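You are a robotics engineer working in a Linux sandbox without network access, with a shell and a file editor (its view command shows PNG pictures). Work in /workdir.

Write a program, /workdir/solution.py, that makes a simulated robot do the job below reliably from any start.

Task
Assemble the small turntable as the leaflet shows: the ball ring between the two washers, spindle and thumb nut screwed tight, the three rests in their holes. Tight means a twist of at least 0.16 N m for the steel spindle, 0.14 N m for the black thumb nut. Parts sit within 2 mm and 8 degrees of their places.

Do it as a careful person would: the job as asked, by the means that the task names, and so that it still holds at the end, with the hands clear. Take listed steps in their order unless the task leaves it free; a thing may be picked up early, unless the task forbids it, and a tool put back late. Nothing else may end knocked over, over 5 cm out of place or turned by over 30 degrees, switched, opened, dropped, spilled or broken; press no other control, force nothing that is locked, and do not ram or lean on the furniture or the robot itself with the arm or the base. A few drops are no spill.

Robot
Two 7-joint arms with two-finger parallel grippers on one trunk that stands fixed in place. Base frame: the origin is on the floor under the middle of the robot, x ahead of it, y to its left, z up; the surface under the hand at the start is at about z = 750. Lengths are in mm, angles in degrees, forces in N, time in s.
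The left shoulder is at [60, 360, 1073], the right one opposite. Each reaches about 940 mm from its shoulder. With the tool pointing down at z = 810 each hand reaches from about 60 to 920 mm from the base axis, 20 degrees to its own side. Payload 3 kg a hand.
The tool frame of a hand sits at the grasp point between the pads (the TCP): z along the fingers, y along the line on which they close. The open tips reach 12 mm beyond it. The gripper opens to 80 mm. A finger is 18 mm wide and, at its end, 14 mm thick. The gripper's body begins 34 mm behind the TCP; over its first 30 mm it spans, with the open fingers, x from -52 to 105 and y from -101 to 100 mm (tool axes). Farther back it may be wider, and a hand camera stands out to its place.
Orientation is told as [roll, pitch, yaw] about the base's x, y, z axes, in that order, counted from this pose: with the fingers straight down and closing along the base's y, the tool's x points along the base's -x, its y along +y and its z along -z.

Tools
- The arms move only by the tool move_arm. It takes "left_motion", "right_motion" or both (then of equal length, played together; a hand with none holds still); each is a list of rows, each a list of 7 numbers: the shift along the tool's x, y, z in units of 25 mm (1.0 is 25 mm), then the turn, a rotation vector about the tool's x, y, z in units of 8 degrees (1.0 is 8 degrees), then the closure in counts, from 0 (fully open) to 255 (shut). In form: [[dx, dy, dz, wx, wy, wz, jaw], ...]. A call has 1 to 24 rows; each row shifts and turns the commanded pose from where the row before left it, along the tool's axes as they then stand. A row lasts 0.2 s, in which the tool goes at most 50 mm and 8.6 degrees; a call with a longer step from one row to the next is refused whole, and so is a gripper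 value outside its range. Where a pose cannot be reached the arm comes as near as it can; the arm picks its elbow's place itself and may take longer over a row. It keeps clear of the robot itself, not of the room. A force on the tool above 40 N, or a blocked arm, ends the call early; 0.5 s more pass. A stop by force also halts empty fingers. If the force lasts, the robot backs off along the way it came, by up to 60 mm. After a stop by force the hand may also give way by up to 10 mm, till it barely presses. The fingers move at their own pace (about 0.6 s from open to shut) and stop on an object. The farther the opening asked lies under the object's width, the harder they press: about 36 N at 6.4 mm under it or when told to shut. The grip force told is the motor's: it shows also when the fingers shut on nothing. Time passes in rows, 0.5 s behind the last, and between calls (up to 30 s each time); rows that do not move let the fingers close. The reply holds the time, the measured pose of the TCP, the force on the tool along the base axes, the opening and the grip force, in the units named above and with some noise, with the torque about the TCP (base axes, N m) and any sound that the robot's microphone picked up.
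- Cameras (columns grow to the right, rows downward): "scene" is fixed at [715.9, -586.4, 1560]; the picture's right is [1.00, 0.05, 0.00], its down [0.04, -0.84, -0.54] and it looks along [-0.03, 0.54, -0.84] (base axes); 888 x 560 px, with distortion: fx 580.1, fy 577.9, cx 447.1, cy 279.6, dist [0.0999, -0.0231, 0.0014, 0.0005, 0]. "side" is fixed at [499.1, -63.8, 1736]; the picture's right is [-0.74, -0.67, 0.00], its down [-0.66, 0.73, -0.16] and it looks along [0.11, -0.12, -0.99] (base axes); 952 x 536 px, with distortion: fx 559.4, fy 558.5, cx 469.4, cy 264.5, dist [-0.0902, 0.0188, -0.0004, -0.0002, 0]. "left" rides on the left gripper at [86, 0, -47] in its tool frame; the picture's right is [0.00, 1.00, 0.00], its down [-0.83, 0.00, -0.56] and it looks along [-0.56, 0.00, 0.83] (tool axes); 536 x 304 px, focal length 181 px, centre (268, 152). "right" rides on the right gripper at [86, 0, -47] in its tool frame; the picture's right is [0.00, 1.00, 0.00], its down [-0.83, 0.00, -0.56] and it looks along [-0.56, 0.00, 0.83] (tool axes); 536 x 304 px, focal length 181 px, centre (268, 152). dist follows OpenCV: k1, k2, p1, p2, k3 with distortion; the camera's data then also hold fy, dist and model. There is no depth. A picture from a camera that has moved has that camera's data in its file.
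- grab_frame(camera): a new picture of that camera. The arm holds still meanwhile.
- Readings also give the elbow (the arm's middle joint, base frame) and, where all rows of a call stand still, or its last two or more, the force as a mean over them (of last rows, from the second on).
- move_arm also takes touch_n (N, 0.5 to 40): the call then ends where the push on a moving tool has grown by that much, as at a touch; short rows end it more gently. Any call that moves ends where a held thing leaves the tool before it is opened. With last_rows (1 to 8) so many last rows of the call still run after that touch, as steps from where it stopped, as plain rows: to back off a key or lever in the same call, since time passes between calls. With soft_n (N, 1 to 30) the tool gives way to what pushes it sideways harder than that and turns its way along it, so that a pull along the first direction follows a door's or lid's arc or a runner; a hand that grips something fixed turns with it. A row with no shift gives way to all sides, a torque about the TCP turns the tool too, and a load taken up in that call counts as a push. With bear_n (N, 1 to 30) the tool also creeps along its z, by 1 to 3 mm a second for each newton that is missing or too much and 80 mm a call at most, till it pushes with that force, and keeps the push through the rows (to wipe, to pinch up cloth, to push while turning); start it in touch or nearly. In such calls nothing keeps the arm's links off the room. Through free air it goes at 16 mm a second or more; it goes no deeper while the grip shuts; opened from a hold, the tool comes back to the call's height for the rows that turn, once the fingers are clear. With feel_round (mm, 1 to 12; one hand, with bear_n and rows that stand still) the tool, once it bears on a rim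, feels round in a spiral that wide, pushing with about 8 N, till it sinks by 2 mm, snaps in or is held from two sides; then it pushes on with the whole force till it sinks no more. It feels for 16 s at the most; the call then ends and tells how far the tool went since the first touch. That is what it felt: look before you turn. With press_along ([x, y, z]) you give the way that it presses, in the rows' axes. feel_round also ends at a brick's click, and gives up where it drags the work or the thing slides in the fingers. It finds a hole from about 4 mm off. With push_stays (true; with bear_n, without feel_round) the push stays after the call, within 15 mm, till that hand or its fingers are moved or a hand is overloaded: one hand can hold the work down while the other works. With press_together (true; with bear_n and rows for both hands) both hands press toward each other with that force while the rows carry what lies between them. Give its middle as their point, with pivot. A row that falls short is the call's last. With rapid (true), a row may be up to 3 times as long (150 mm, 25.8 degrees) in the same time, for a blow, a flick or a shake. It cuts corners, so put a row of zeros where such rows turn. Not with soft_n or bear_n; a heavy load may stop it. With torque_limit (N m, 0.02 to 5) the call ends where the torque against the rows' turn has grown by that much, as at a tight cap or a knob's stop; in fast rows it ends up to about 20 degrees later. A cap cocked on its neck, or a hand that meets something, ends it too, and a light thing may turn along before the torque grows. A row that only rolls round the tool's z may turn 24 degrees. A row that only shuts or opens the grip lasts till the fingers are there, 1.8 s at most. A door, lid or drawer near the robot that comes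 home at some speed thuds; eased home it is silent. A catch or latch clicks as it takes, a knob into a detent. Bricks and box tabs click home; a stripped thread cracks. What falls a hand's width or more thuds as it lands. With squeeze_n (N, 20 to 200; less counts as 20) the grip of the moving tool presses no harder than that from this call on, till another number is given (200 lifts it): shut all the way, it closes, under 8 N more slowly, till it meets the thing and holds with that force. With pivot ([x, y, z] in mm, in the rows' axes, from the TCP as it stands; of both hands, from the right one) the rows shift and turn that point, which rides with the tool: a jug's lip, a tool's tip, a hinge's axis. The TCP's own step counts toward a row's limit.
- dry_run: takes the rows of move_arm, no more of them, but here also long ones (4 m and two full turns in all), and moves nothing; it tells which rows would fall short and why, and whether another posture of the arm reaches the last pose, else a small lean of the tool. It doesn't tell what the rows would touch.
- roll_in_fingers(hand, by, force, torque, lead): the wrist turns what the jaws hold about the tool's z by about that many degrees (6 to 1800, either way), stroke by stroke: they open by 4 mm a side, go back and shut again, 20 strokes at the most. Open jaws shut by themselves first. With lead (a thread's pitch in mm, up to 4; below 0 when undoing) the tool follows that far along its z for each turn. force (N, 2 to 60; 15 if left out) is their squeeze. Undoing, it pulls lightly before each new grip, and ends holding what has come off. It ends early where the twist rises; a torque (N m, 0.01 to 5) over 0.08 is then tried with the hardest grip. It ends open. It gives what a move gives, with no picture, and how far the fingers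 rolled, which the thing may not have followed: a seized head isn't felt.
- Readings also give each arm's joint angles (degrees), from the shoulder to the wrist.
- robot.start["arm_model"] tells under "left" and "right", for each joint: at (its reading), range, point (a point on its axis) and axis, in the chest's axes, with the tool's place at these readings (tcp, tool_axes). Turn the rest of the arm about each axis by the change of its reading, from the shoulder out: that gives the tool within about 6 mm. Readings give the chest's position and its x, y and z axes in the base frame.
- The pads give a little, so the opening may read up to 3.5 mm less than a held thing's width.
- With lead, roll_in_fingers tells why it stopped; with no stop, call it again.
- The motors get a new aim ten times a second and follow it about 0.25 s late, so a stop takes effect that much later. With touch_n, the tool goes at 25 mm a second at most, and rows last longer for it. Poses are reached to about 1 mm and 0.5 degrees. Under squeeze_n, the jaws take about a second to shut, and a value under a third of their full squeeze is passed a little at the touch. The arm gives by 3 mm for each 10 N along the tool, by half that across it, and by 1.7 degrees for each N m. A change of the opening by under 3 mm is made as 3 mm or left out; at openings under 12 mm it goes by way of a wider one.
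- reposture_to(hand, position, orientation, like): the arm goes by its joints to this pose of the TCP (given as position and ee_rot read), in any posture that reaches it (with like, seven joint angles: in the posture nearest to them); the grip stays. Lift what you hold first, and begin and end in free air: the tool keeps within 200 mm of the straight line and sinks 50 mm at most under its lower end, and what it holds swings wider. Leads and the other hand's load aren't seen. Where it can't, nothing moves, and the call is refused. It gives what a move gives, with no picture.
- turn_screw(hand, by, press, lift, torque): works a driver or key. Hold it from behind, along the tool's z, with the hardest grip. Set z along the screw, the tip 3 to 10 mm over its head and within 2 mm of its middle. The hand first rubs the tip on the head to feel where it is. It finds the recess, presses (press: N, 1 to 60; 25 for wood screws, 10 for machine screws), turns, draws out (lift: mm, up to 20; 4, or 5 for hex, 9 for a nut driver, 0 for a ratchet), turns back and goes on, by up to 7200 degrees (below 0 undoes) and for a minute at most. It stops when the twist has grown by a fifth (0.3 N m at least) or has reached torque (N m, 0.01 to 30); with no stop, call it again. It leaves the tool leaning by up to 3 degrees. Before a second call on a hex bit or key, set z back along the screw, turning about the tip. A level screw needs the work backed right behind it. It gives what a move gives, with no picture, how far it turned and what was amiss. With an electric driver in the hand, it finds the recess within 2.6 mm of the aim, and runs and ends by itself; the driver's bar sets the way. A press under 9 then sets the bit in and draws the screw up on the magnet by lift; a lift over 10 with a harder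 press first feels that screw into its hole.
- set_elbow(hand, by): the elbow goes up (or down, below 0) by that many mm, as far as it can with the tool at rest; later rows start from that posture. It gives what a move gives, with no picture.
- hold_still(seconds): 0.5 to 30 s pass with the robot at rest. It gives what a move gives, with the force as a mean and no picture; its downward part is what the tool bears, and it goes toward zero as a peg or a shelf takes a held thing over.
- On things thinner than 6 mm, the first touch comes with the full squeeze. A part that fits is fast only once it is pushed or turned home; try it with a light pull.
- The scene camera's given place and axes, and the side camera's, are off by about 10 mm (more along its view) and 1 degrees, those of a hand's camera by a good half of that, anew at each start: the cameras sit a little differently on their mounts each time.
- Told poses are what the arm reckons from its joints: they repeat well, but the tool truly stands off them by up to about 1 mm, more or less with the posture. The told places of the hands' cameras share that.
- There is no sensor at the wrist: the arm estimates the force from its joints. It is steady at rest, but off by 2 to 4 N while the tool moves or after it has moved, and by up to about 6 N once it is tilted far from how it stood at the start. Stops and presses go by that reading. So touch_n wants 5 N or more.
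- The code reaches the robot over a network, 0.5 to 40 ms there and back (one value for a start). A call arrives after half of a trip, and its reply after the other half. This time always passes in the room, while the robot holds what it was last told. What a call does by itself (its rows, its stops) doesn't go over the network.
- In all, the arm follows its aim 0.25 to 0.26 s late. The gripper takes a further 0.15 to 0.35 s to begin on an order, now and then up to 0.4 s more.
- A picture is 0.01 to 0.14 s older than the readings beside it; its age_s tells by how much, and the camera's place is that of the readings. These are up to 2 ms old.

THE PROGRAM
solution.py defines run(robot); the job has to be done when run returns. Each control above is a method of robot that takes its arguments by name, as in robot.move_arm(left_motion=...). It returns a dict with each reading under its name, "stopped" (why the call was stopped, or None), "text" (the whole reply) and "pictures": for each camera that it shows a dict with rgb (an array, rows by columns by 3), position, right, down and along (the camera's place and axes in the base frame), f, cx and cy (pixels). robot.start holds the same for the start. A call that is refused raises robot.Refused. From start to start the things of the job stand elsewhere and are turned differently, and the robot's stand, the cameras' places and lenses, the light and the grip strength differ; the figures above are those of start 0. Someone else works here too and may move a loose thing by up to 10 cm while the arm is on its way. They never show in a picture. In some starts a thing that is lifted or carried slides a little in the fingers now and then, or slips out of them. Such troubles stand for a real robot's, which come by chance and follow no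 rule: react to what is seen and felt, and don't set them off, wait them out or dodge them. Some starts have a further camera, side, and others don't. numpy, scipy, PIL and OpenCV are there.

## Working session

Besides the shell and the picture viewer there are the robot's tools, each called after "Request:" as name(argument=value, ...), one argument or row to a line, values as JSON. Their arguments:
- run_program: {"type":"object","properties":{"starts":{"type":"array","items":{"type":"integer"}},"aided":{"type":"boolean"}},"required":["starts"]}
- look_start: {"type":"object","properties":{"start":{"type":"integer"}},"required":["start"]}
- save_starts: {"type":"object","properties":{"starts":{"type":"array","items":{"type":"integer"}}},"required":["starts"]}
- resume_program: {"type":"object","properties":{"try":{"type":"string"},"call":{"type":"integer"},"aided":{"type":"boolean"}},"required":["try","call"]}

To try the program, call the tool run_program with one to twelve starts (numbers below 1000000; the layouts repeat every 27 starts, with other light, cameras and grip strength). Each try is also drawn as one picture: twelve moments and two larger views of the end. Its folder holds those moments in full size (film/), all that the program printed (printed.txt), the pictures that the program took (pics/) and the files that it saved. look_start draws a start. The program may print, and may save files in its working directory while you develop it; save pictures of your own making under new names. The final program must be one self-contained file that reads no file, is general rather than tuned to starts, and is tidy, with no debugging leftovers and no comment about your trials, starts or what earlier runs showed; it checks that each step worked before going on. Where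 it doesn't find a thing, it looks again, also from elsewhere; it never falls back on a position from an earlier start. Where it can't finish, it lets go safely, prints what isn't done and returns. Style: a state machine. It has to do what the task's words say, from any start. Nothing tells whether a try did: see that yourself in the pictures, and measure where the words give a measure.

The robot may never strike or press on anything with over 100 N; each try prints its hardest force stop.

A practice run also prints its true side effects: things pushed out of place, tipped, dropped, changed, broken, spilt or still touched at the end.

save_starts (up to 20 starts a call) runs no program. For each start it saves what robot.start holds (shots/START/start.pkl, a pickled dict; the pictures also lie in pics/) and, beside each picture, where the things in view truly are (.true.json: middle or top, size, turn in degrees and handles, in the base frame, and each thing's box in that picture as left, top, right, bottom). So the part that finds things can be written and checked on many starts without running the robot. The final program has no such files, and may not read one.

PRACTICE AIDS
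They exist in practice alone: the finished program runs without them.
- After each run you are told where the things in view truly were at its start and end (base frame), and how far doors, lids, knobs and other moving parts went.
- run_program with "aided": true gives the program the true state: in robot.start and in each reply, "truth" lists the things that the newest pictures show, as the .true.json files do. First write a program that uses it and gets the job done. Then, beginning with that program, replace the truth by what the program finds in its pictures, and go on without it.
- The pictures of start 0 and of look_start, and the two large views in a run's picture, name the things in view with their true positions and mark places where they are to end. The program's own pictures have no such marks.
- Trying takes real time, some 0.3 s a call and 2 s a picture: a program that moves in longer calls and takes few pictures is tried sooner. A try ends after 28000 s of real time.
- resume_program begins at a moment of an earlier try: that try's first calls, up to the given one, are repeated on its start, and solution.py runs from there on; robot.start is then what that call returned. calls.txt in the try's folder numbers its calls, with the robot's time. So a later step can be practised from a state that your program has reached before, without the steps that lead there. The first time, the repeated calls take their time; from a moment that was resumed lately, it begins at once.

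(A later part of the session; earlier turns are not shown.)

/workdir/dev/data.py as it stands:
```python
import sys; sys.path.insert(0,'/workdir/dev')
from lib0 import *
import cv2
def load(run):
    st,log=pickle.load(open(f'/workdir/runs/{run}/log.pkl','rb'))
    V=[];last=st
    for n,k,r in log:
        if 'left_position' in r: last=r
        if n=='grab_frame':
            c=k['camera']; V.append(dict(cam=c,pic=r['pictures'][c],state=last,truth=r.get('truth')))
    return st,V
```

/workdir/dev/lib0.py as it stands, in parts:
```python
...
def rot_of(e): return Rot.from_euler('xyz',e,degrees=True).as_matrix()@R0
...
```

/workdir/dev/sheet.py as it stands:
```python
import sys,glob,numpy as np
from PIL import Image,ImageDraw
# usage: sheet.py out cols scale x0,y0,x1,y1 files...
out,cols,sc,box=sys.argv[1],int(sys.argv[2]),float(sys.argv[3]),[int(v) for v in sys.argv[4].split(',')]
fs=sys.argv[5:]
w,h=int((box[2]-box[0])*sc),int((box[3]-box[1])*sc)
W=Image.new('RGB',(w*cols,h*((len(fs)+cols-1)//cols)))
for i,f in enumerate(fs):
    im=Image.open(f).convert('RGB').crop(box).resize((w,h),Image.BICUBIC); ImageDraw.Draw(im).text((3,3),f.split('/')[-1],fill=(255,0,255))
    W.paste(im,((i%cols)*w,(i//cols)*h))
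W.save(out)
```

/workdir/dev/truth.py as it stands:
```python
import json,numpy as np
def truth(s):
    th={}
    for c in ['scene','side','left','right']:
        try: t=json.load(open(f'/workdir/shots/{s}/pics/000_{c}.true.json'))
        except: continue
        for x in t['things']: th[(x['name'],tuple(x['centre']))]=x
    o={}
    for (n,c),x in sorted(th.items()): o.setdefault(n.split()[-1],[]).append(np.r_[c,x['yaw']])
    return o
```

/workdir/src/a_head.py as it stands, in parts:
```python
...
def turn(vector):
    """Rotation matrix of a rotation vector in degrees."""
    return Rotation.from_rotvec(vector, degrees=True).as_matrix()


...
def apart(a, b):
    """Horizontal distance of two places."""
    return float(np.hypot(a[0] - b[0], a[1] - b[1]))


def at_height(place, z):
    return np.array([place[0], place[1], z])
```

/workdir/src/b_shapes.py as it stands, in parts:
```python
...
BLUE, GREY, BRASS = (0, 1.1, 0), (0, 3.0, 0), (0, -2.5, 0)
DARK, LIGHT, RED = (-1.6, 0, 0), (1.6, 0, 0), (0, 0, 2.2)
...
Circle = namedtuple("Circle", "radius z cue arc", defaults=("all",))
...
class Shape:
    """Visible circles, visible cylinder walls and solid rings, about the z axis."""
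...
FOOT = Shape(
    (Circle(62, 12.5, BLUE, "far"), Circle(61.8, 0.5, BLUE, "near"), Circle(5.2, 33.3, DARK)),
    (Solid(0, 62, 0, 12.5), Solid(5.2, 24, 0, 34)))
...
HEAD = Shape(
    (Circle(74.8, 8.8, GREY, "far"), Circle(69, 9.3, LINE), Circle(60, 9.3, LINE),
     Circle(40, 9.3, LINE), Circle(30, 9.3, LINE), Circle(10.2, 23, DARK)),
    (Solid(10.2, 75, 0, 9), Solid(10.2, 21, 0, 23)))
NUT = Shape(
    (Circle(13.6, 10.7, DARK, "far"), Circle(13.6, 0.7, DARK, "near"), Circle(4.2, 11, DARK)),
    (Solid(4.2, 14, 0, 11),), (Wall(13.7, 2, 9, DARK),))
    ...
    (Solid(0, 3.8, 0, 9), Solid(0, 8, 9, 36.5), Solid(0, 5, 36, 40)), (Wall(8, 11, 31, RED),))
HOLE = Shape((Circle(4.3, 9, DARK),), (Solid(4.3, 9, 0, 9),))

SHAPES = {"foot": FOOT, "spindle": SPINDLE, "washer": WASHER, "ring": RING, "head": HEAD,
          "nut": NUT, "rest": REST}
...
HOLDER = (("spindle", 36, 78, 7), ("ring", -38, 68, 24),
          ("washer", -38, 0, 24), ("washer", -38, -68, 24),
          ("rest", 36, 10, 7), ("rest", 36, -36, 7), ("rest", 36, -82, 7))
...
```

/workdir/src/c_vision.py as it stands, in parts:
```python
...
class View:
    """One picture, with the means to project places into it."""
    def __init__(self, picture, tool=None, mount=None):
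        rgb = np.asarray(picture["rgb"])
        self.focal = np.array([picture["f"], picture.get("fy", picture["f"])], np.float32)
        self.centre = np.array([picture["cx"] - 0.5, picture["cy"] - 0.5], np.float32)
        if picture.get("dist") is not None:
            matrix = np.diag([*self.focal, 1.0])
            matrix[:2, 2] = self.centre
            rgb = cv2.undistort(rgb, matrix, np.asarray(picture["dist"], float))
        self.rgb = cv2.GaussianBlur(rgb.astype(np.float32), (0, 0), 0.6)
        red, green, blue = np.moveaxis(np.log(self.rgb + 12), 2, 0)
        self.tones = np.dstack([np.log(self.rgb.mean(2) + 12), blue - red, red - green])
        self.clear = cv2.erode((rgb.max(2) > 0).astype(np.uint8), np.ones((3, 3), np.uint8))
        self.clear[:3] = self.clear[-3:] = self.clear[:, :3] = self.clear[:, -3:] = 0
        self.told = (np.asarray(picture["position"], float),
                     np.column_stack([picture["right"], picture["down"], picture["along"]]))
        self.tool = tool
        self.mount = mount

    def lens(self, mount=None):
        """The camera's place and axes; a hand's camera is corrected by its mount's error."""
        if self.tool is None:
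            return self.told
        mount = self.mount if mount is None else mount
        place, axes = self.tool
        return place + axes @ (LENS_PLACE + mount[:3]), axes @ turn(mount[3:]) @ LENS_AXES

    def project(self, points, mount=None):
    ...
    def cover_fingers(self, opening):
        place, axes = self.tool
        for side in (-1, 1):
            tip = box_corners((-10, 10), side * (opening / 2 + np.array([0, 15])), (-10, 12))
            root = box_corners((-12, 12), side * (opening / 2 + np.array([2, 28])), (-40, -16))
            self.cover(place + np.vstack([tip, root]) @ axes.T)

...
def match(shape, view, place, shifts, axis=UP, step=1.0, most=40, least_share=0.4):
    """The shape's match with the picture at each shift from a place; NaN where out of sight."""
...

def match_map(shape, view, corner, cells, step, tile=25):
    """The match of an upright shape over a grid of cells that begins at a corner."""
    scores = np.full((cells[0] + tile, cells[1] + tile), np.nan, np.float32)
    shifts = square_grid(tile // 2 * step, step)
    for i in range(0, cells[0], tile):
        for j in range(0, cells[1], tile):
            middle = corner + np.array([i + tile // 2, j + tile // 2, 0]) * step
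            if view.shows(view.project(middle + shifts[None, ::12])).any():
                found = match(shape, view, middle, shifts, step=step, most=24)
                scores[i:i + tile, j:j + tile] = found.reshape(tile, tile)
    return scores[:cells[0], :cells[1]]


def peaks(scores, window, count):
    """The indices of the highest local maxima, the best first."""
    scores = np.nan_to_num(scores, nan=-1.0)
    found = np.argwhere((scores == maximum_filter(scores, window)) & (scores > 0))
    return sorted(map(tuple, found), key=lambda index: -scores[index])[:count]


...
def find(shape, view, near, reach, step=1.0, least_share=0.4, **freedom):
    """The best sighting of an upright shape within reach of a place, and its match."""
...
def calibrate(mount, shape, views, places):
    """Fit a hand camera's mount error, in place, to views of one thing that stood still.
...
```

```bash
cd /workdir; cat > dev/env.py <<'EOF'
import sys,pickle,time,glob; sys.path.insert(0,'/workdir/dev')
for f in sorted(glob.glob('/workdir/src/[a-z]_*.py')): exec(compile(open(f).read(),f,'exec'))
from truth import truth
from data import load
from lib0 import rot_of
np.set_printoptions(precision=2,suppress=True,linewidth=200)
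def hand_view(v,mount):
    s=v['state'];h=v['cam']
    w=View(v['pic'],(np.array(s[h+'_position']),rot_of(s[h+'_ee_rot'])),mount); w.cover_fingers(s[h+'_gripper_width']); return w
EOF
cat > dev/t_fit.py <<'EOF'
exec(open('/workdir/dev/env.py').read())
st,V=load('005_start1');T=truth(1)
Z=dict(foot=0,head=0,nut=0,spindle=7,ring=24,washer=24,rest=7)
mount=np.zeros(6);W=[hand_view(v,mount) for v in V]
order=['foot','spindle','ring','washer','rest','nut','head']
for k,idx in [('foot',[0,2,4,6]),('foot',[1,3,5,7]),('foot',[0,1,4,5]),('foot',range(8)),('head',[48,50,52,54]),('head',range(48,56))]:
    mount[:]=0;p=at_height(T[k][0],750)+[5,-7,0];t=time.time()
    P=[find(SHAPES[k],W[i],p,30,2)[0].place for i in idx]
    print(k,list(idx),calibrate(mount,SHAPES[k],[W[i] for i in idx],P),mount,round(time.time()-t,2))
mount[:]=[-2.26,-2.64,3.49,0.41,0.43,0.54]
for j,k in enumerate(order):
    for i in range(8*j,8*j+8):
        q=min(T[k],key=lambda q:apart(q,W[i].tool[0]));t=time.time()
        s,m=find(SHAPES[k],W[i],at_height(q,750+Z[k])+[4,-3,0],12)
        s2=fit(SHAPES[k],W[i],s.place,shift=(9,9,9),tilt=9)
        print(k,i,s.place-at_height(q,750+Z[k]),'q %.2f m %.2f'%(s.quality,m),'free',s2.place-s.place,np.degrees(s2.axis[:2]),'%.2f'%s2.quality,'%.2fs'%(time.time()-t))
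EOF
python dev/t_fit.py
```

```text
foot [0, 2, 4, 6] (array([654.31, -88.42, 750.  ]), 0.6385542168674698) [-2.1  -3.76  3.23  0.32  0.55  0.11] 0.11
foot [1, 3, 5, 7] (array([654.33, -88.34, 750.  ]), 0.922077922077922) [-2.26 -3.09  3.39  0.34  0.36  0.02] 0.12
foot [0, 1, 4, 5] (array([654.33, -88.36, 750.  ]), 0.6506024096385542) [-1.83 -3.2   3.39  0.22  0.28  0.42] 0.12
foot [0, 1, 2, 3, 4, 5, 6, 7] (array([654.29, -88.34, 750.  ]), 0.6024096385542169) [-2.19 -2.88  3.34  0.3   0.42  0.55] 0.23
head [48, 50, 52, 54] (array([496.16,   8.98, 750.  ]), 0.9672619047619048) [-2.02 -3.56  3.55  0.37  0.36  0.09] 0.3
head [48, 49, 50, 51, 52, 53, 54, 55] (array([496.14,   9.01, 750.  ]), 0.9647058823529412) [-2.06 -2.75  3.46  0.39  0.39  0.5 ] 0.55
foot 0 [-0.31 -0.76  0.  ] q 0.61 m 0.67 free [ 0.26 -0.39  0.01] [-0.98  1.12] 0.84 0.02s
foot 1 [-0.65 -0.28 -0.  ] q 0.99 m 0.81 free [ 0.03 -0.07 -0.25] [0.11 0.1 ] 1.00 0.02s
foot 2 [-0.55 -0.07 -0.  ] q 0.76 m 0.70 free [ 0.36  0.22 -0.43] [-0.6  -0.47] 0.88 0.02s
foot 3 [-0.96 -0.57 -0.  ] q 0.96 m 0.82 free [ 0.09  0.06 -0.3 ] [ 0.05 -0.03] 0.97 0.02s
foot 4 [-0.94 -0.19 -0.  ] q 0.70 m 0.66 free [-0.16  0.4  -0.11] [ 0.57 -0.97] 0.91 0.02s
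foot 5 [-0.69 -0.49 -0.  ] q 0.92 m 0.83 free [-0.03  0.09 -0.21] [ 0.13 -0.2 ] 0.95 0.02s
foot 6 [-0.94 -0.48  0.  ] q 0.63 m 0.64 free [-0.46 -0.14  0.14] [1.3  0.04] 0.79 0.02s
foot 7 [-0.48 -0.14  0.  ] q 0.99 m 0.83 free [ 0.01 -0.    0.22] [ 0.34 -0.05] 1.00 0.02s
spindle 8 [-0.1  -0.24  0.  ] q 0.87 m 0.86 free [-0.17  0.19 -0.1 ] [ 0.28 -0.38] 0.88 0.03s
spindle 9 [ 0.17 -0.27 -0.  ] q 0.80 m 0.70 free [-0.23  0.12 -0.47] [ 0.41 -0.32] 0.83 0.02s
spindle 10 [-0.44 -0.17  0.  ] q 0.92 m 0.81 free [-0.28 -0.04 -0.07] [0.48 0.05] 0.93 0.03s
spindle 11 [-0.23 -0.14  0.  ] q 0.90 m 0.82 free [-0.22  0.07 -0.13] [ 0.46 -0.08] 0.90 0.03s
spindle 12 [-0.26 -0.49  0.  ] q 0.87 m 0.76 free [-0.14 -0.83  0.66] [0.19 0.52] 0.88 0.02s
spindle 13 [-0.06 -0.44 -0.  ] q 0.88 m 0.74 free [-0.27 -0.27 -0.25] [0.38 0.44] 0.89 0.02s
spindle 14 [ 0.18 -0.1   0.  ] q 0.88 m 0.80 free [ 0.8  -0.18  0.75] [-0.5   0.09] 0.91 0.03s
spindle 15 [ 0.02 -0.13 -0.  ] q 0.78 m 0.64 free [-0.1   0.15 -0.57] [-0.17 -0.19] 0.82 0.03s
ring 16 [-0.5  -0.34 -0.  ] q 0.83 m 0.86 free [ 0.33 -0.69 -0.92] [-0.46  0.89] 0.83 0.02s
ring 17 [-0.2  -0.16 -0.  ] q 1.00 m 0.98 free [ 0.13 -0.17 -0.7 ] [-0.28 -0.33] 1.00 0.02s
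ring 18 [-0.58 -0.27 -0.  ] q 0.89 m 0.87 free [ 0.79  0.21 -0.97] [-0.21 -0.07] 0.85 0.02s
ring 19 [-0.43 -0.13  0.  ] q 0.78 m 0.86 free [ 0.87  0.25 -1.24] [-1.81 -0.55] 0.81 0.02s
ring 20 [-0.25 -0.52 -0.  ] q 0.86 m 0.81 free [-0.16  1.13 -1.49] [ 0.4  -1.28] 0.85 0.02s
ring 21 [-0.5   0.04 -0.  ] q 0.97 m 0.97 free [-0.09  0.29 -0.92] [1.03 0.35] 0.98 0.02s
ring 22 [ 0.25 -0.01 -0.  ] q 0.90 m 0.78 free [-0.91  0.01 -1.18] [0.78 0.05] 0.90 0.02s
ring 23 [-0.45 -0.05 -0.  ] q 0.97 m 0.96 free [-0.33  0.03 -0.92] [ 0.09 -0.57] 0.98 0.02s
washer 24 [-0.47  0.29  0.  ] q 0.99 m 0.95 free [-0.08  0.22  0.24] [-0.94 -0.46] 0.97 0.02s
washer 25 [-0.66  0.31 -0.  ] q 0.98 m 0.96 free [ 0.02 -0.02 -0.13] [-0.07 -1.01] 0.99 0.02s
washer 26 [-0.93  0.38  0.  ] q 0.99 m 0.96 free [ 0.38  0.06 -0.42] [-0.57 -0.62] 1.00 0.02s
washer 27 [-0.73  0.33 -0.  ] q 1.00 m 0.96 free [ 0.77  0.16 -1.07] [-1.09 -0.75] 1.00 0.02s
washer 28 [-0.62 -0.09  0.  ] q 0.99 m 0.93 free [-0.03  0.16 -0.13] [ 0.48 -0.55] 0.99 0.02s
washer 29 [-0.82 -0.01  0.  ] q 1.00 m 0.96 free [-0.04 -0.02  0.11] [-0.89 -0.36] 1.00 0.02s
washer 30 [-0.48  0.27  0.  ] q 0.99 m 0.97 free [-0.11  0.03 -0.05] [ 0.94 -0.13] 0.98 0.02s
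washer 31 [-0.29  0.49 -0.  ] q 1.00 m 0.97 free [0.02 0.01 0.  ] [-0.79 -0.34] 1.00 0.02s
rest 32 [-0.11  0.09  0.  ] q 0.94 m 0.93 free [-0.03 -0.04 -0.12] [ 0.1  -0.12] 0.94 0.02s
rest 33 [-0.19  0.26  0.  ] q 0.94 m 0.82 free [-0.21  0.29  0.39] [ 0.37 -0.38] 0.94 0.02s
rest 34 [-0.05 -0.07 -0.  ] q 0.96 m 0.95 free [ 0.03 -0.04  0.02] [-0.12  0.09] 0.96 0.02s
rest 35 [-0.14  0.05 -0.  ] q 0.95 m 0.93 free [ 0.06  0.08 -0.39] [ 0.4 -0.1] 0.95 0.02s
rest 36 [-0.23  0.03 -0.  ] q 0.94 m 0.95 free [-0.09  0.02 -0.09] [0.14 0.08] 0.92 0.01s
rest 37 [-0.2   0.01  0.  ] q 0.94 m 0.88 free [ 0.19 -0.26  0.11] [-0.39  0.46] 0.92 0.02s
rest 38 [0.04 0.23 0.  ] q 0.94 m 0.95 free [ 0.22 -0.05  0.24] [-0.1   0.04] 0.92 0.02s
rest 39 [-0.72 -0.39  0.  ] q 0.95 m 0.91 free [0.33 0.17 0.51] [-0.15 -0.13] 0.95 0.02s
nut 40 [-0.69 -0.4  -0.  ] q 1.00 m 0.89 free [ 0.01 -0.03 -0.08] [ 0.49 -0.47] 1.00 0.03s
nut 41 [-0.72 -0.31 -0.  ] q 0.99 m 0.88 free [-0.06  0.09 -0.05] [ 0.74 -0.8 ] 0.99 0.02s
nut 42 [-0.8  -0.28 -0.  ] q 1.00 m 0.99 free [ 0.12  0.08 -0.12] [0.47 0.1 ] 1.00 0.02s
nut 43 [-0.82 -0.36  0.  ] q 0.99 m 0.89 free [-0.24 -0.02  0.22] [ 1.39 -0.03] 0.98 0.02s
nut 44 [-0.83 -0.02 -0.  ] q 0.97 m 0.98 free [-0.    0.04 -0.03] [-0.11  0.15] 0.97 0.02s
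nut 45 [-0.65 -0.44  0.  ] q 0.98 m 0.88 free [ 0.02 -0.15  0.14] [-0.13  0.88] 0.98 0.02s
nut 46 [-0.9  -0.33  0.  ] q 1.00 m 0.82 free [0.76 0.13 0.47] [-0.65 -0.56] 1.00 0.02s
nut 47 [-0.7 -0.2  0. ] q 0.99 m 0.93 free [0.14 0.02 0.13] [-0.8  -0.16] 0.99 0.02s
head 48 [-0.85 -0.09 -0.  ] q 0.96 m 0.90 free [ 0.07 -0.05 -0.17] [0.16 0.03] 0.97 0.05s
head 49 [-0.78 -0.14 -0.  ] q 1.00 m 0.98 free [ 0.04 -0.01 -0.23] [ 0.18 -0.02] 1.00 0.06s
head 50 [-0.72  0.06 -0.  ] q 0.97 m 0.95 free [ 0.01  0.01 -0.05] [0.07 0.04] 0.97 0.05s
head 51 [-0.98  0.14 -0.  ] q 1.00 m 0.96 free [ 0.03  0.01 -0.14] [0.19 0.03] 1.00 0.05s
head 52 [-0.93  0.12 -0.  ] q 0.97 m 0.93 free [-0.03  0.07 -0.1 ] [0.1  0.04] 0.97 0.06s
head 53 [-0.86  0.24 -0.  ] q 1.00 m 0.96 free [-0.01  0.03 -0.2 ] [0.09 0.06] 1.00 0.05s
head 54 [-0.82 -0.09 -0.  ] q 0.98 m 0.91 free [-0.02 -0.01 -0.03] [ 0.03 -0.06] 0.98 0.05s
head 55 [-0.76 -0.05  0.  ] q 1.00 m 0.97 free [0.02 0.   0.16] [ 0.08 -0.02] 1.00 0.06s
```

```bash
cd /workdir; ls runs/004_start1/pics | tail -52 | grep png | tr '\n' ' '; F=$(ls runs/004_start1/pics/*right.png | tail -24 | awk 'NR%4==2||NR%4==0'); python dev/sheet.py view/a.png 3 1.2 0,0,536,304 $F; ls runs/006_start1 runs/006_start1/film
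```

```text
177_right.png 179_right.png 186_right.png 188_right.png 190_right.png 192_right.png 203_right.png 205_right.png 208_right.png 210_right.png 221_right.png 223_right.png 225_right.png 227_right.png 238_right.png 240_right.png 242_right.png 244_right.png 255_right.png 257_right.png 259_right.png 261_right.png 272_right.png 275_right.png 277_right.png 279_right.png runs/006_start1:
calls.txt
film
film.png
log.pkl
pics
printed.txt
solution.py

runs/006_start1/film:
00_0s.png
01_6s.png
02_6s.png
03_12s.png
04_18s.png
05_23s.png
06_23s.png
07_40s.png
08_105s.png
09_190s.png
10_190s.png
11_190s.png
```

View /workdir/view/a.png

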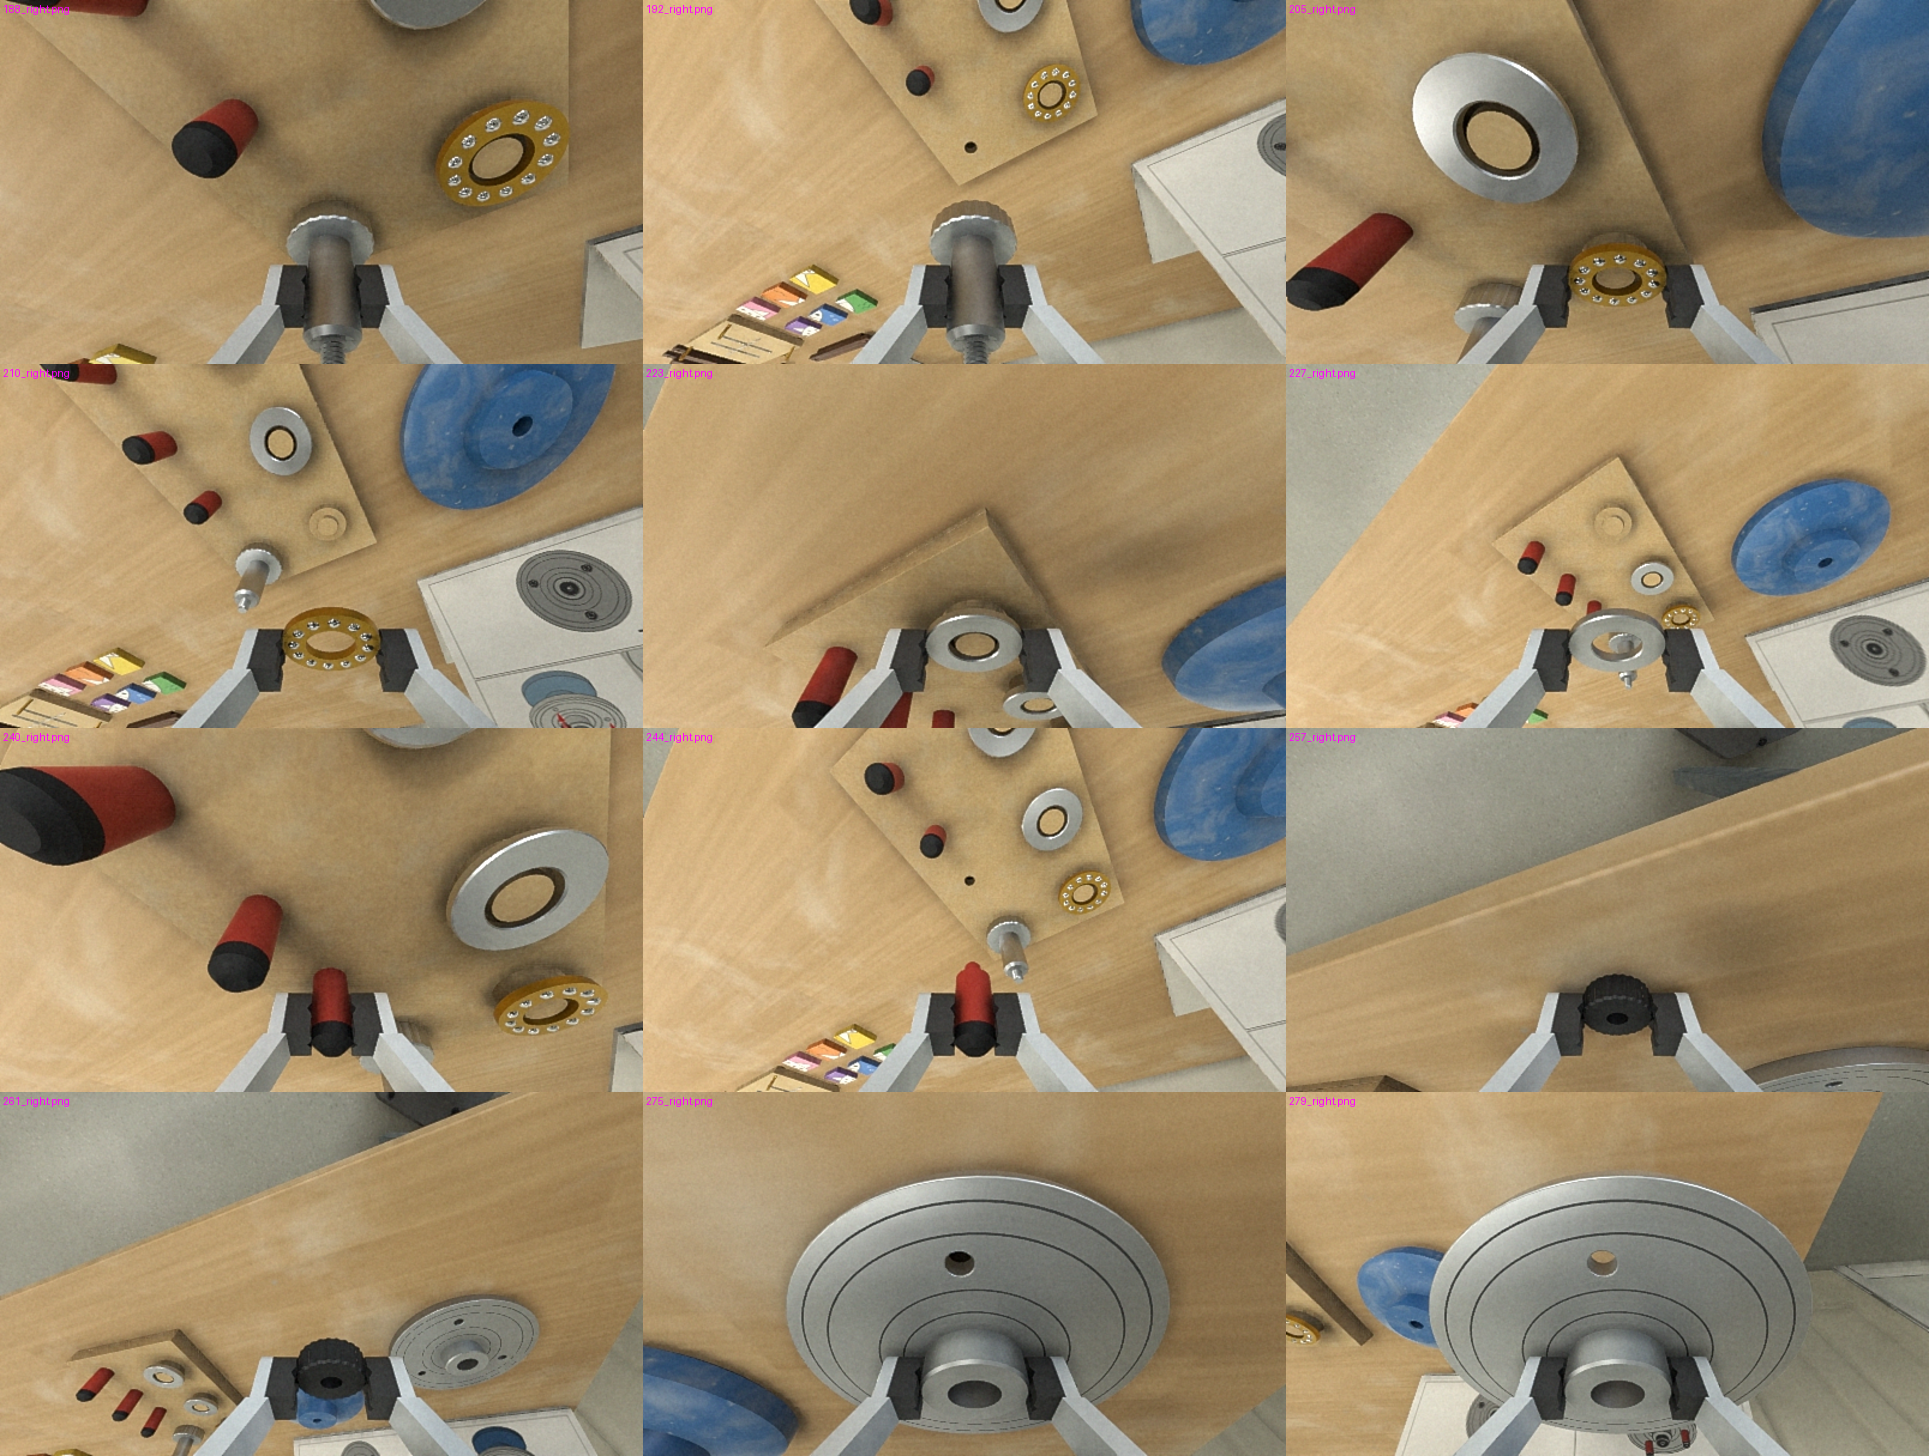

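```bash
cd /workdir; python - <<'EOF'
from PIL import Image
import glob
fs=sorted(glob.glob('runs/010_start2/film/*.png'))
print([ (f,Image.open(f).size) for f in fs][:2])
EOF
python dev/sheet.py view/a.png 3 0.75 0,0,888,560 runs/006_start1/film/0[578]*.png runs/010_start2/film/0[479]*.png
```

```text
[('runs/010_start2/film/00_0s.png', (640, 400)), ('runs/010_start2/film/01_5s.png', (640, 400))]
```

View /workdir/view/a.png

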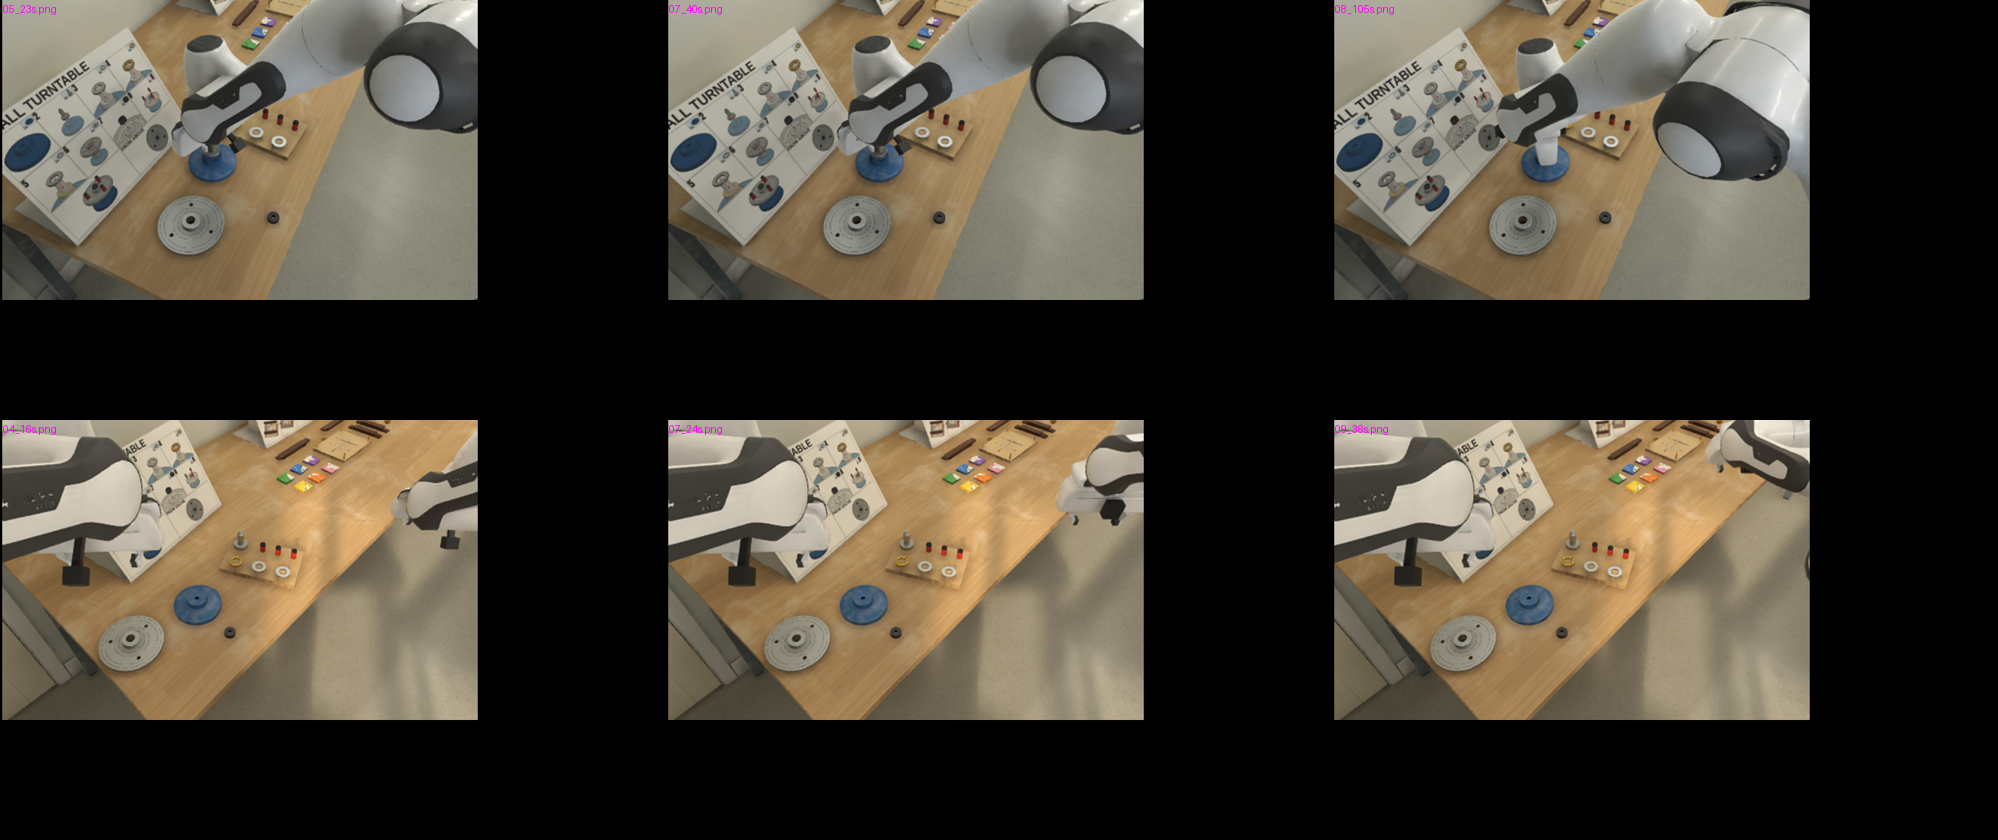

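```bash
cd /workdir; df -h . | tail -1; cat > src/d_search.py <<'EOF'
# --------------------------------------------------------------------------- searching the table

Area = namedtuple("Area", "corner cells")
CELL = 3.0
WORKSPACE = Area(np.array([150.0, -900.0, 0.0]), (300, 550))


def area_round(place, reach):
    return Area(at_height(place, 0) - [reach, reach, 0], (int(2 * reach / CELL),) * 2)


def chart(shape, view, area, z, axis=UP):
    """The match of a shape in each cell of an area."""
    return np.nan_to_num(match_map(shape, view, at_height(area.corner, z), area.cells, CELL, axis))


def cell_place(area, index, z):
    return at_height(area.corner + CELL * np.array([*index, 0]), z)


def agree(votes):
    """Rank (view, place, score) votes by their support from all views, the best first.

    Of the votes for one thing, that of the most exact view comes first."""
    ranked = []
    for view, place, score in votes:
        support = {}
        for other, where, weight in votes:
            if apart(place, where) < max(view.error, other.error):
                support[other] = max(support.get(other, 0), weight ** 2)
        if score ** 2 > 0.3 * max(support.values()):
            ranked.append((sum(support.values()) * (1 + 1 / view.error + score / 50), place))
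    return sorted(ranked, key=lambda entry: -entry[0])


def search(shape, views, area, z, taken=()):
    """Likely places of an upright shape, away from the (place, radius) spots that are taken."""
    votes = []
    for view in views:
        scores = chart(shape, view, area, z)
        found = [(view, cell_place(area, index, z), float(scores[index]))
                 for index in peaks(scores, 9, 40)]
        votes += [vote for vote in found
                  if all(apart(vote[1], place) > radius for place, radius in taken)][:6]
    return agree(votes)


def holder_places(middle, yaw):
    return [at_height(middle + turn(yaw * UP) @ [x, y, 0], TABLE_Z + z) for _, x, y, z in HOLDER]


def search_holder(views, area):
    """The holder's middle and turn, from the pattern of the parts on it; None if not seen."""
    votes, yaws = [], {}
    for view in views:
        charts = {kind: np.pad(maximum_filter(chart(SHAPES[kind], view, area, TABLE_Z + z), 3), 40)
                  for kind, z in {(kind, z) for kind, _, _, z in HOLDER}}
        best = (0.0,)
        for yaw in range(0, 360, 3):
            total = 0
            for (kind, *_), place in zip(HOLDER, holder_places(np.zeros(3), yaw)):
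                i, j = 40 + np.round(place[:2] / CELL).astype(int)
                total = total + charts[kind][i:i + area.cells[0], j:j + area.cells[1]]
            index = np.unravel_index(total.argmax(), total.shape)
            best = max(best, (float(total[index]) / len(HOLDER), index, yaw))
        if best[0] > 0.4:
            votes.append((view, cell_place(area, best[1], TABLE_Z), best[0]))
            yaws[tuple(votes[-1][1])] = best[2]
    for _, middle in agree(votes):
        return middle, yaws[tuple(middle)]
    return None


EOF
python - <<'EOF'
import re
p='/workdir/src/c_vision.py';s=open(p).read()
s=s.replace('def match_map(shape, view, corner, cells, step, tile=25):\n    """The match of an upright shape over','def match_map(shape, view, corner, cells, step, axis=UP, tile=25):\n    """The match of a shape over')
s=s.replace('match(shape, view, middle, shifts, step=step, most=24)','match(shape, view, middle, shifts, axis, step, most=24)')
s=s.replace('''        self.mount = mount

    def lens''','''        self.mount = mount

    @property
    def error(self):
        """How far from its true place this view may put a thing on the table."""
        if self.tool is None:
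            return 45.0
        return 10.0 if self.mount.any() else 25.0

    def lens''')
open(p,'w').write(s)
p='/workdir/src/b_shapes.py';s=open(p).read()
s=s.replace('''HOLE = Shape(''','''HEAD_FROM_AFAR = Shape(
    (Circle(74.8, 8.8, GREY, "far"), Circle(74.8, 6, GREY, "near"), Circle(10.2, 23, DARK)),
    HEAD.solids)
HOLE = Shape(''')
open(p,'w').write(s)
EOF
cat >> dev/env.py <<'EOF'
def start_views(s):
    d=pickle.load(open(f'/workdir/shots/{s}/start.pkl','rb'));o={}
    for c,p in d['pictures'].items():
        if c in('left','right'):
            v=View(p,(np.array(d[c+'_position']),rot_of(d[c+'_ee_rot'])),np.zeros(6)); v.cover_fingers(80)
        else: v=View(p)
        o[c]=v
    return o
EOF
cat > dev/t_survey.py <<'EOF'
exec(open('/workdir/dev/env.py').read())
for s in map(int,sys.argv[1:]):
    T=truth(s);V=list(start_views(s).values());t0=time.time();o=f'{s:2d} n{len(V)}'
    def rep(k,r):
        bad=[x[0] for x in r if apart(x[1],T[k][0])>60]
        return f' |{k} {r[0][0]:.2f} d{apart(r[0][1],T[k][0]):3.0f} x{bad[0] if bad else 0:.2f}'
    r=search(FOOT,V,WORKSPACE,750);o+=rep('foot',r);F=r[0][1];A=area_round(F,450)
    H=search_holder(V,A);o+=f' |holder d{apart(H[0],T["holder"][0]):3.0f} {(H[1]-T["holder"][0][3]+180)%360-180:4.0f}' if H else ' no holder'
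    tk=[(F,75)]+[(p,25) for p in holder_places(*H)] if H else [(F,75)]
    r=search(HEAD_FROM_AFAR,V,A,750,tk);o+=rep('head',r);tk.append((r[0][1],85))
    r=search(NUT,V,A,750,tk);o+=rep('nut',r)
    print(o,f'{time.time()-t0:.1f}s',flush=True)
EOF
(python dev/t_survey.py $(seq 0 2 26) > /tmp/a.txt & python dev/t_survey.py $(seq 1 2 26) > /tmp/b.txt; wait); sort -n /tmp/a.txt /tmp/b.txt
```

```text
/dev/vda        252G  1.8G   80G   3% /
 0 n4 |foot 2.06 d  8 x0.20 |holder d 12   -1 |head 2.83 d  6 x0.27 |nut 3.32 d  4 x1.01 6.0s
 1 n4 |foot 2.92 d 13 x0.28 |holder d 10   -2 |head 2.72 d 12 x0.25 |nut 2.59 d  8 x0.62 5.7s
 2 n4 |foot 2.76 d 10 x0.25 |holder d  3    2 |head 3.71 d  8 x0.36 |nut 3.37 d  4 x0.85 5.7sTraceback (most recent call last):
  File "/workdir/dev/t_survey.py", line 8, in <module>
    H=search_holder(V,A);o+=f' |holder d{apart(H[0],T["holder"][0]):3.0f} {(H[1]-T["holder"][0][3]+180)%360-180:4.0f}' if H else ' no holder'
                                                    ~^^^^^^^^^^
KeyError: 'holder'
Traceback (most recent call last):
  File "/workdir/dev/t_survey.py", line 8, in <module>
    H=search_holder(V,A);o+=f' |holder d{apart(H[0],T["holder"][0]):3.0f} {(H[1]-T["holder"][0][3]+180)%360-180:4.0f}' if H else ' no holder'
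                                                    ~^^^^^^^^^^
KeyError: 'holder'
```

```bash
cd /workdir; cat >> dev/truth.py <<'EOF'
_truth=truth
def truth(s):
    o=_truth(s)
    if 'holder' not in o:
        sp=o['spindle'][0];y=np.radians(o['rest'][0][3]);c,n=np.cos(y),np.sin(y)
        o['holder']=[np.array([sp[0]-(36*c-78*n),sp[1]-(36*n+78*c),763,o['rest'][0][3]])]
    return o
EOF
(OMP_NUM_THREADS=1 python dev/t_survey.py $(seq 0 2 26) > /tmp/a.txt & OMP_NUM_THREADS=1 python dev/t_survey.py $(seq 1 2 26) > /tmp/b.txt; wait); sort -n /tmp/a.txt /tmp/b.txt
```

```text
 0 n4 |foot 2.06 d  8 x0.20 |holder d 12   -1 |head 2.83 d  6 x0.27 |nut 3.32 d  4 x1.01 5.4s
 1 n4 |foot 2.92 d 13 x0.28 |holder d 10   -2 |head 2.72 d 12 x0.25 |nut 2.59 d  8 x0.62 5.2s
 2 n4 |foot 2.76 d 10 x0.25 |holder d  3    2 |head 3.71 d  8 x0.36 |nut 3.37 d  4 x0.85 5.5s
 3 n4 |foot 2.51 d  4 x0.21 |holder d  4    2 |head 3.42 d  5 x0.20 |nut 3.53 d  4 x0.83 5.3s
 4 n4 |foot 2.40 d  9 x0.33 |holder d 13   -1 |head 3.86 d  9 x0.20 |nut 2.47 d  6 x0.57 5.7s
 5 n4 |foot 2.61 d  8 x0.23 |holder d  7   -2 |head 2.78 d  7 x0.25 |nut 1.42 d 13 x0.58 5.2s
 6 n4 |foot 2.59 d  4 x0.27 |holder d  4    0 |head 2.67 d  2 x0.11 |nut 1.49 d  9 x0.59 5.1s
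 7 n4 |foot 2.60 d 15 x0.29 |holder d  8    2 |head 3.23 d  9 x0.14 |nut 2.89 d 16 x0.68 5.7s
 8 n4 |foot 1.87 d 24 x0.22 |holder d 27    2 |head 3.23 d  8 x0.33 |nut 3.17 d 12 x0.97 5.6s
 9 n4 |foot 2.39 d 11 x0.14 |holder d  4    2 |head 2.40 d  3 x0.12 |nut 3.26 d  7 x0.67 5.9s
10 n4 |foot 2.59 d 11 x0.14 |holder d  6    2 |head 1.97 d 14 x0.19 |nut 3.50 d  4 x0.41 5.4s
11 n4 |foot 2.21 d  3 x0.24 |holder d  3    1 |head 2.59 d  3 x0.16 |nut 2.35 d  4 x0.56 5.4s
12 n4 |foot 2.08 d  1 x0.17 |holder d  4    3 |head 1.84 d 12 x0.20 |nut 2.40 d  9 x0.99 5.6s
13 n4 |foot 2.20 d  2 x0.34 |holder d  3    2 |head 3.00 d  2 x0.23 |nut 3.38 d  1 x0.59 5.4s
14 n4 |foot 2.32 d  9 x0.25 |holder d  8    0 |head 2.67 d  8 x0.17 |nut 2.41 d  6 x0.53 5.6s
15 n4 |foot 2.59 d  5 x0.17 |holder d  7    0 |head 2.79 d  7 x0.41 |nut 3.58 d  2 x0.62 5.8s
16 n4 |foot 2.81 d  5 x0.26 |holder d  5    1 |head 1.95 d  6 x0.23 |nut 4.00 d  3 x0.68 6.3s
17 n4 |foot 1.29 d 16 x0.24 |holder d  9    3 |head 3.64 d  7 x0.21 |nut 3.22 d 10 x0.86 4.7s
18 n4 |foot 2.52 d  6 x0.20 |holder d  2    1 |head 3.45 d  7 x0.30 |nut 2.79 d  7 x0.86 6.7s
19 n4 |foot 2.48 d  6 x0.17 |holder d  8    1 |head 2.39 d  6 x0.22 |nut 3.23 d  8 x0.79 5.5s
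20 n4 |foot 2.01 d  6 x0.19 |holder d  6   -1 |head 3.00 d  5 x0.28 |nut 2.72 d 11 x0.48 6.1s
21 n4 |foot 2.27 d 10 x0.20 |holder d 12    3 |head 1.86 d 10 x0.26 |nut 3.15 d 11 x0.57 5.5s
22 n4 |foot 2.52 d  9 x0.12 |holder d  7   -1 |head 1.52 d  7 x0.15 |nut 3.64 d  7 x0.61 5.9s
23 n4 |foot 2.48 d  2 x0.21 |holder d  7    3 |head 1.89 d  9 x0.31 |nut 2.56 d  6 x0.67 6.0s
24 n4 |foot 2.67 d 17 x0.20 |holder d 25    0 |head 2.80 d  7 x0.19 |nut 3.60 d  8 x0.73 6.0s
25 n4 |foot 2.79 d 10 x0.19 |holder d  6    3 |head 2.79 d 12 x0.21 |nut 2.66 d  8 x0.57 5.9s
26 n4 |foot 2.04 d  7 x0.31 |holder d  7    1 |head 3.15 d  9 x0.23 |nut 3.26 d  1 x0.71 6.2s
```

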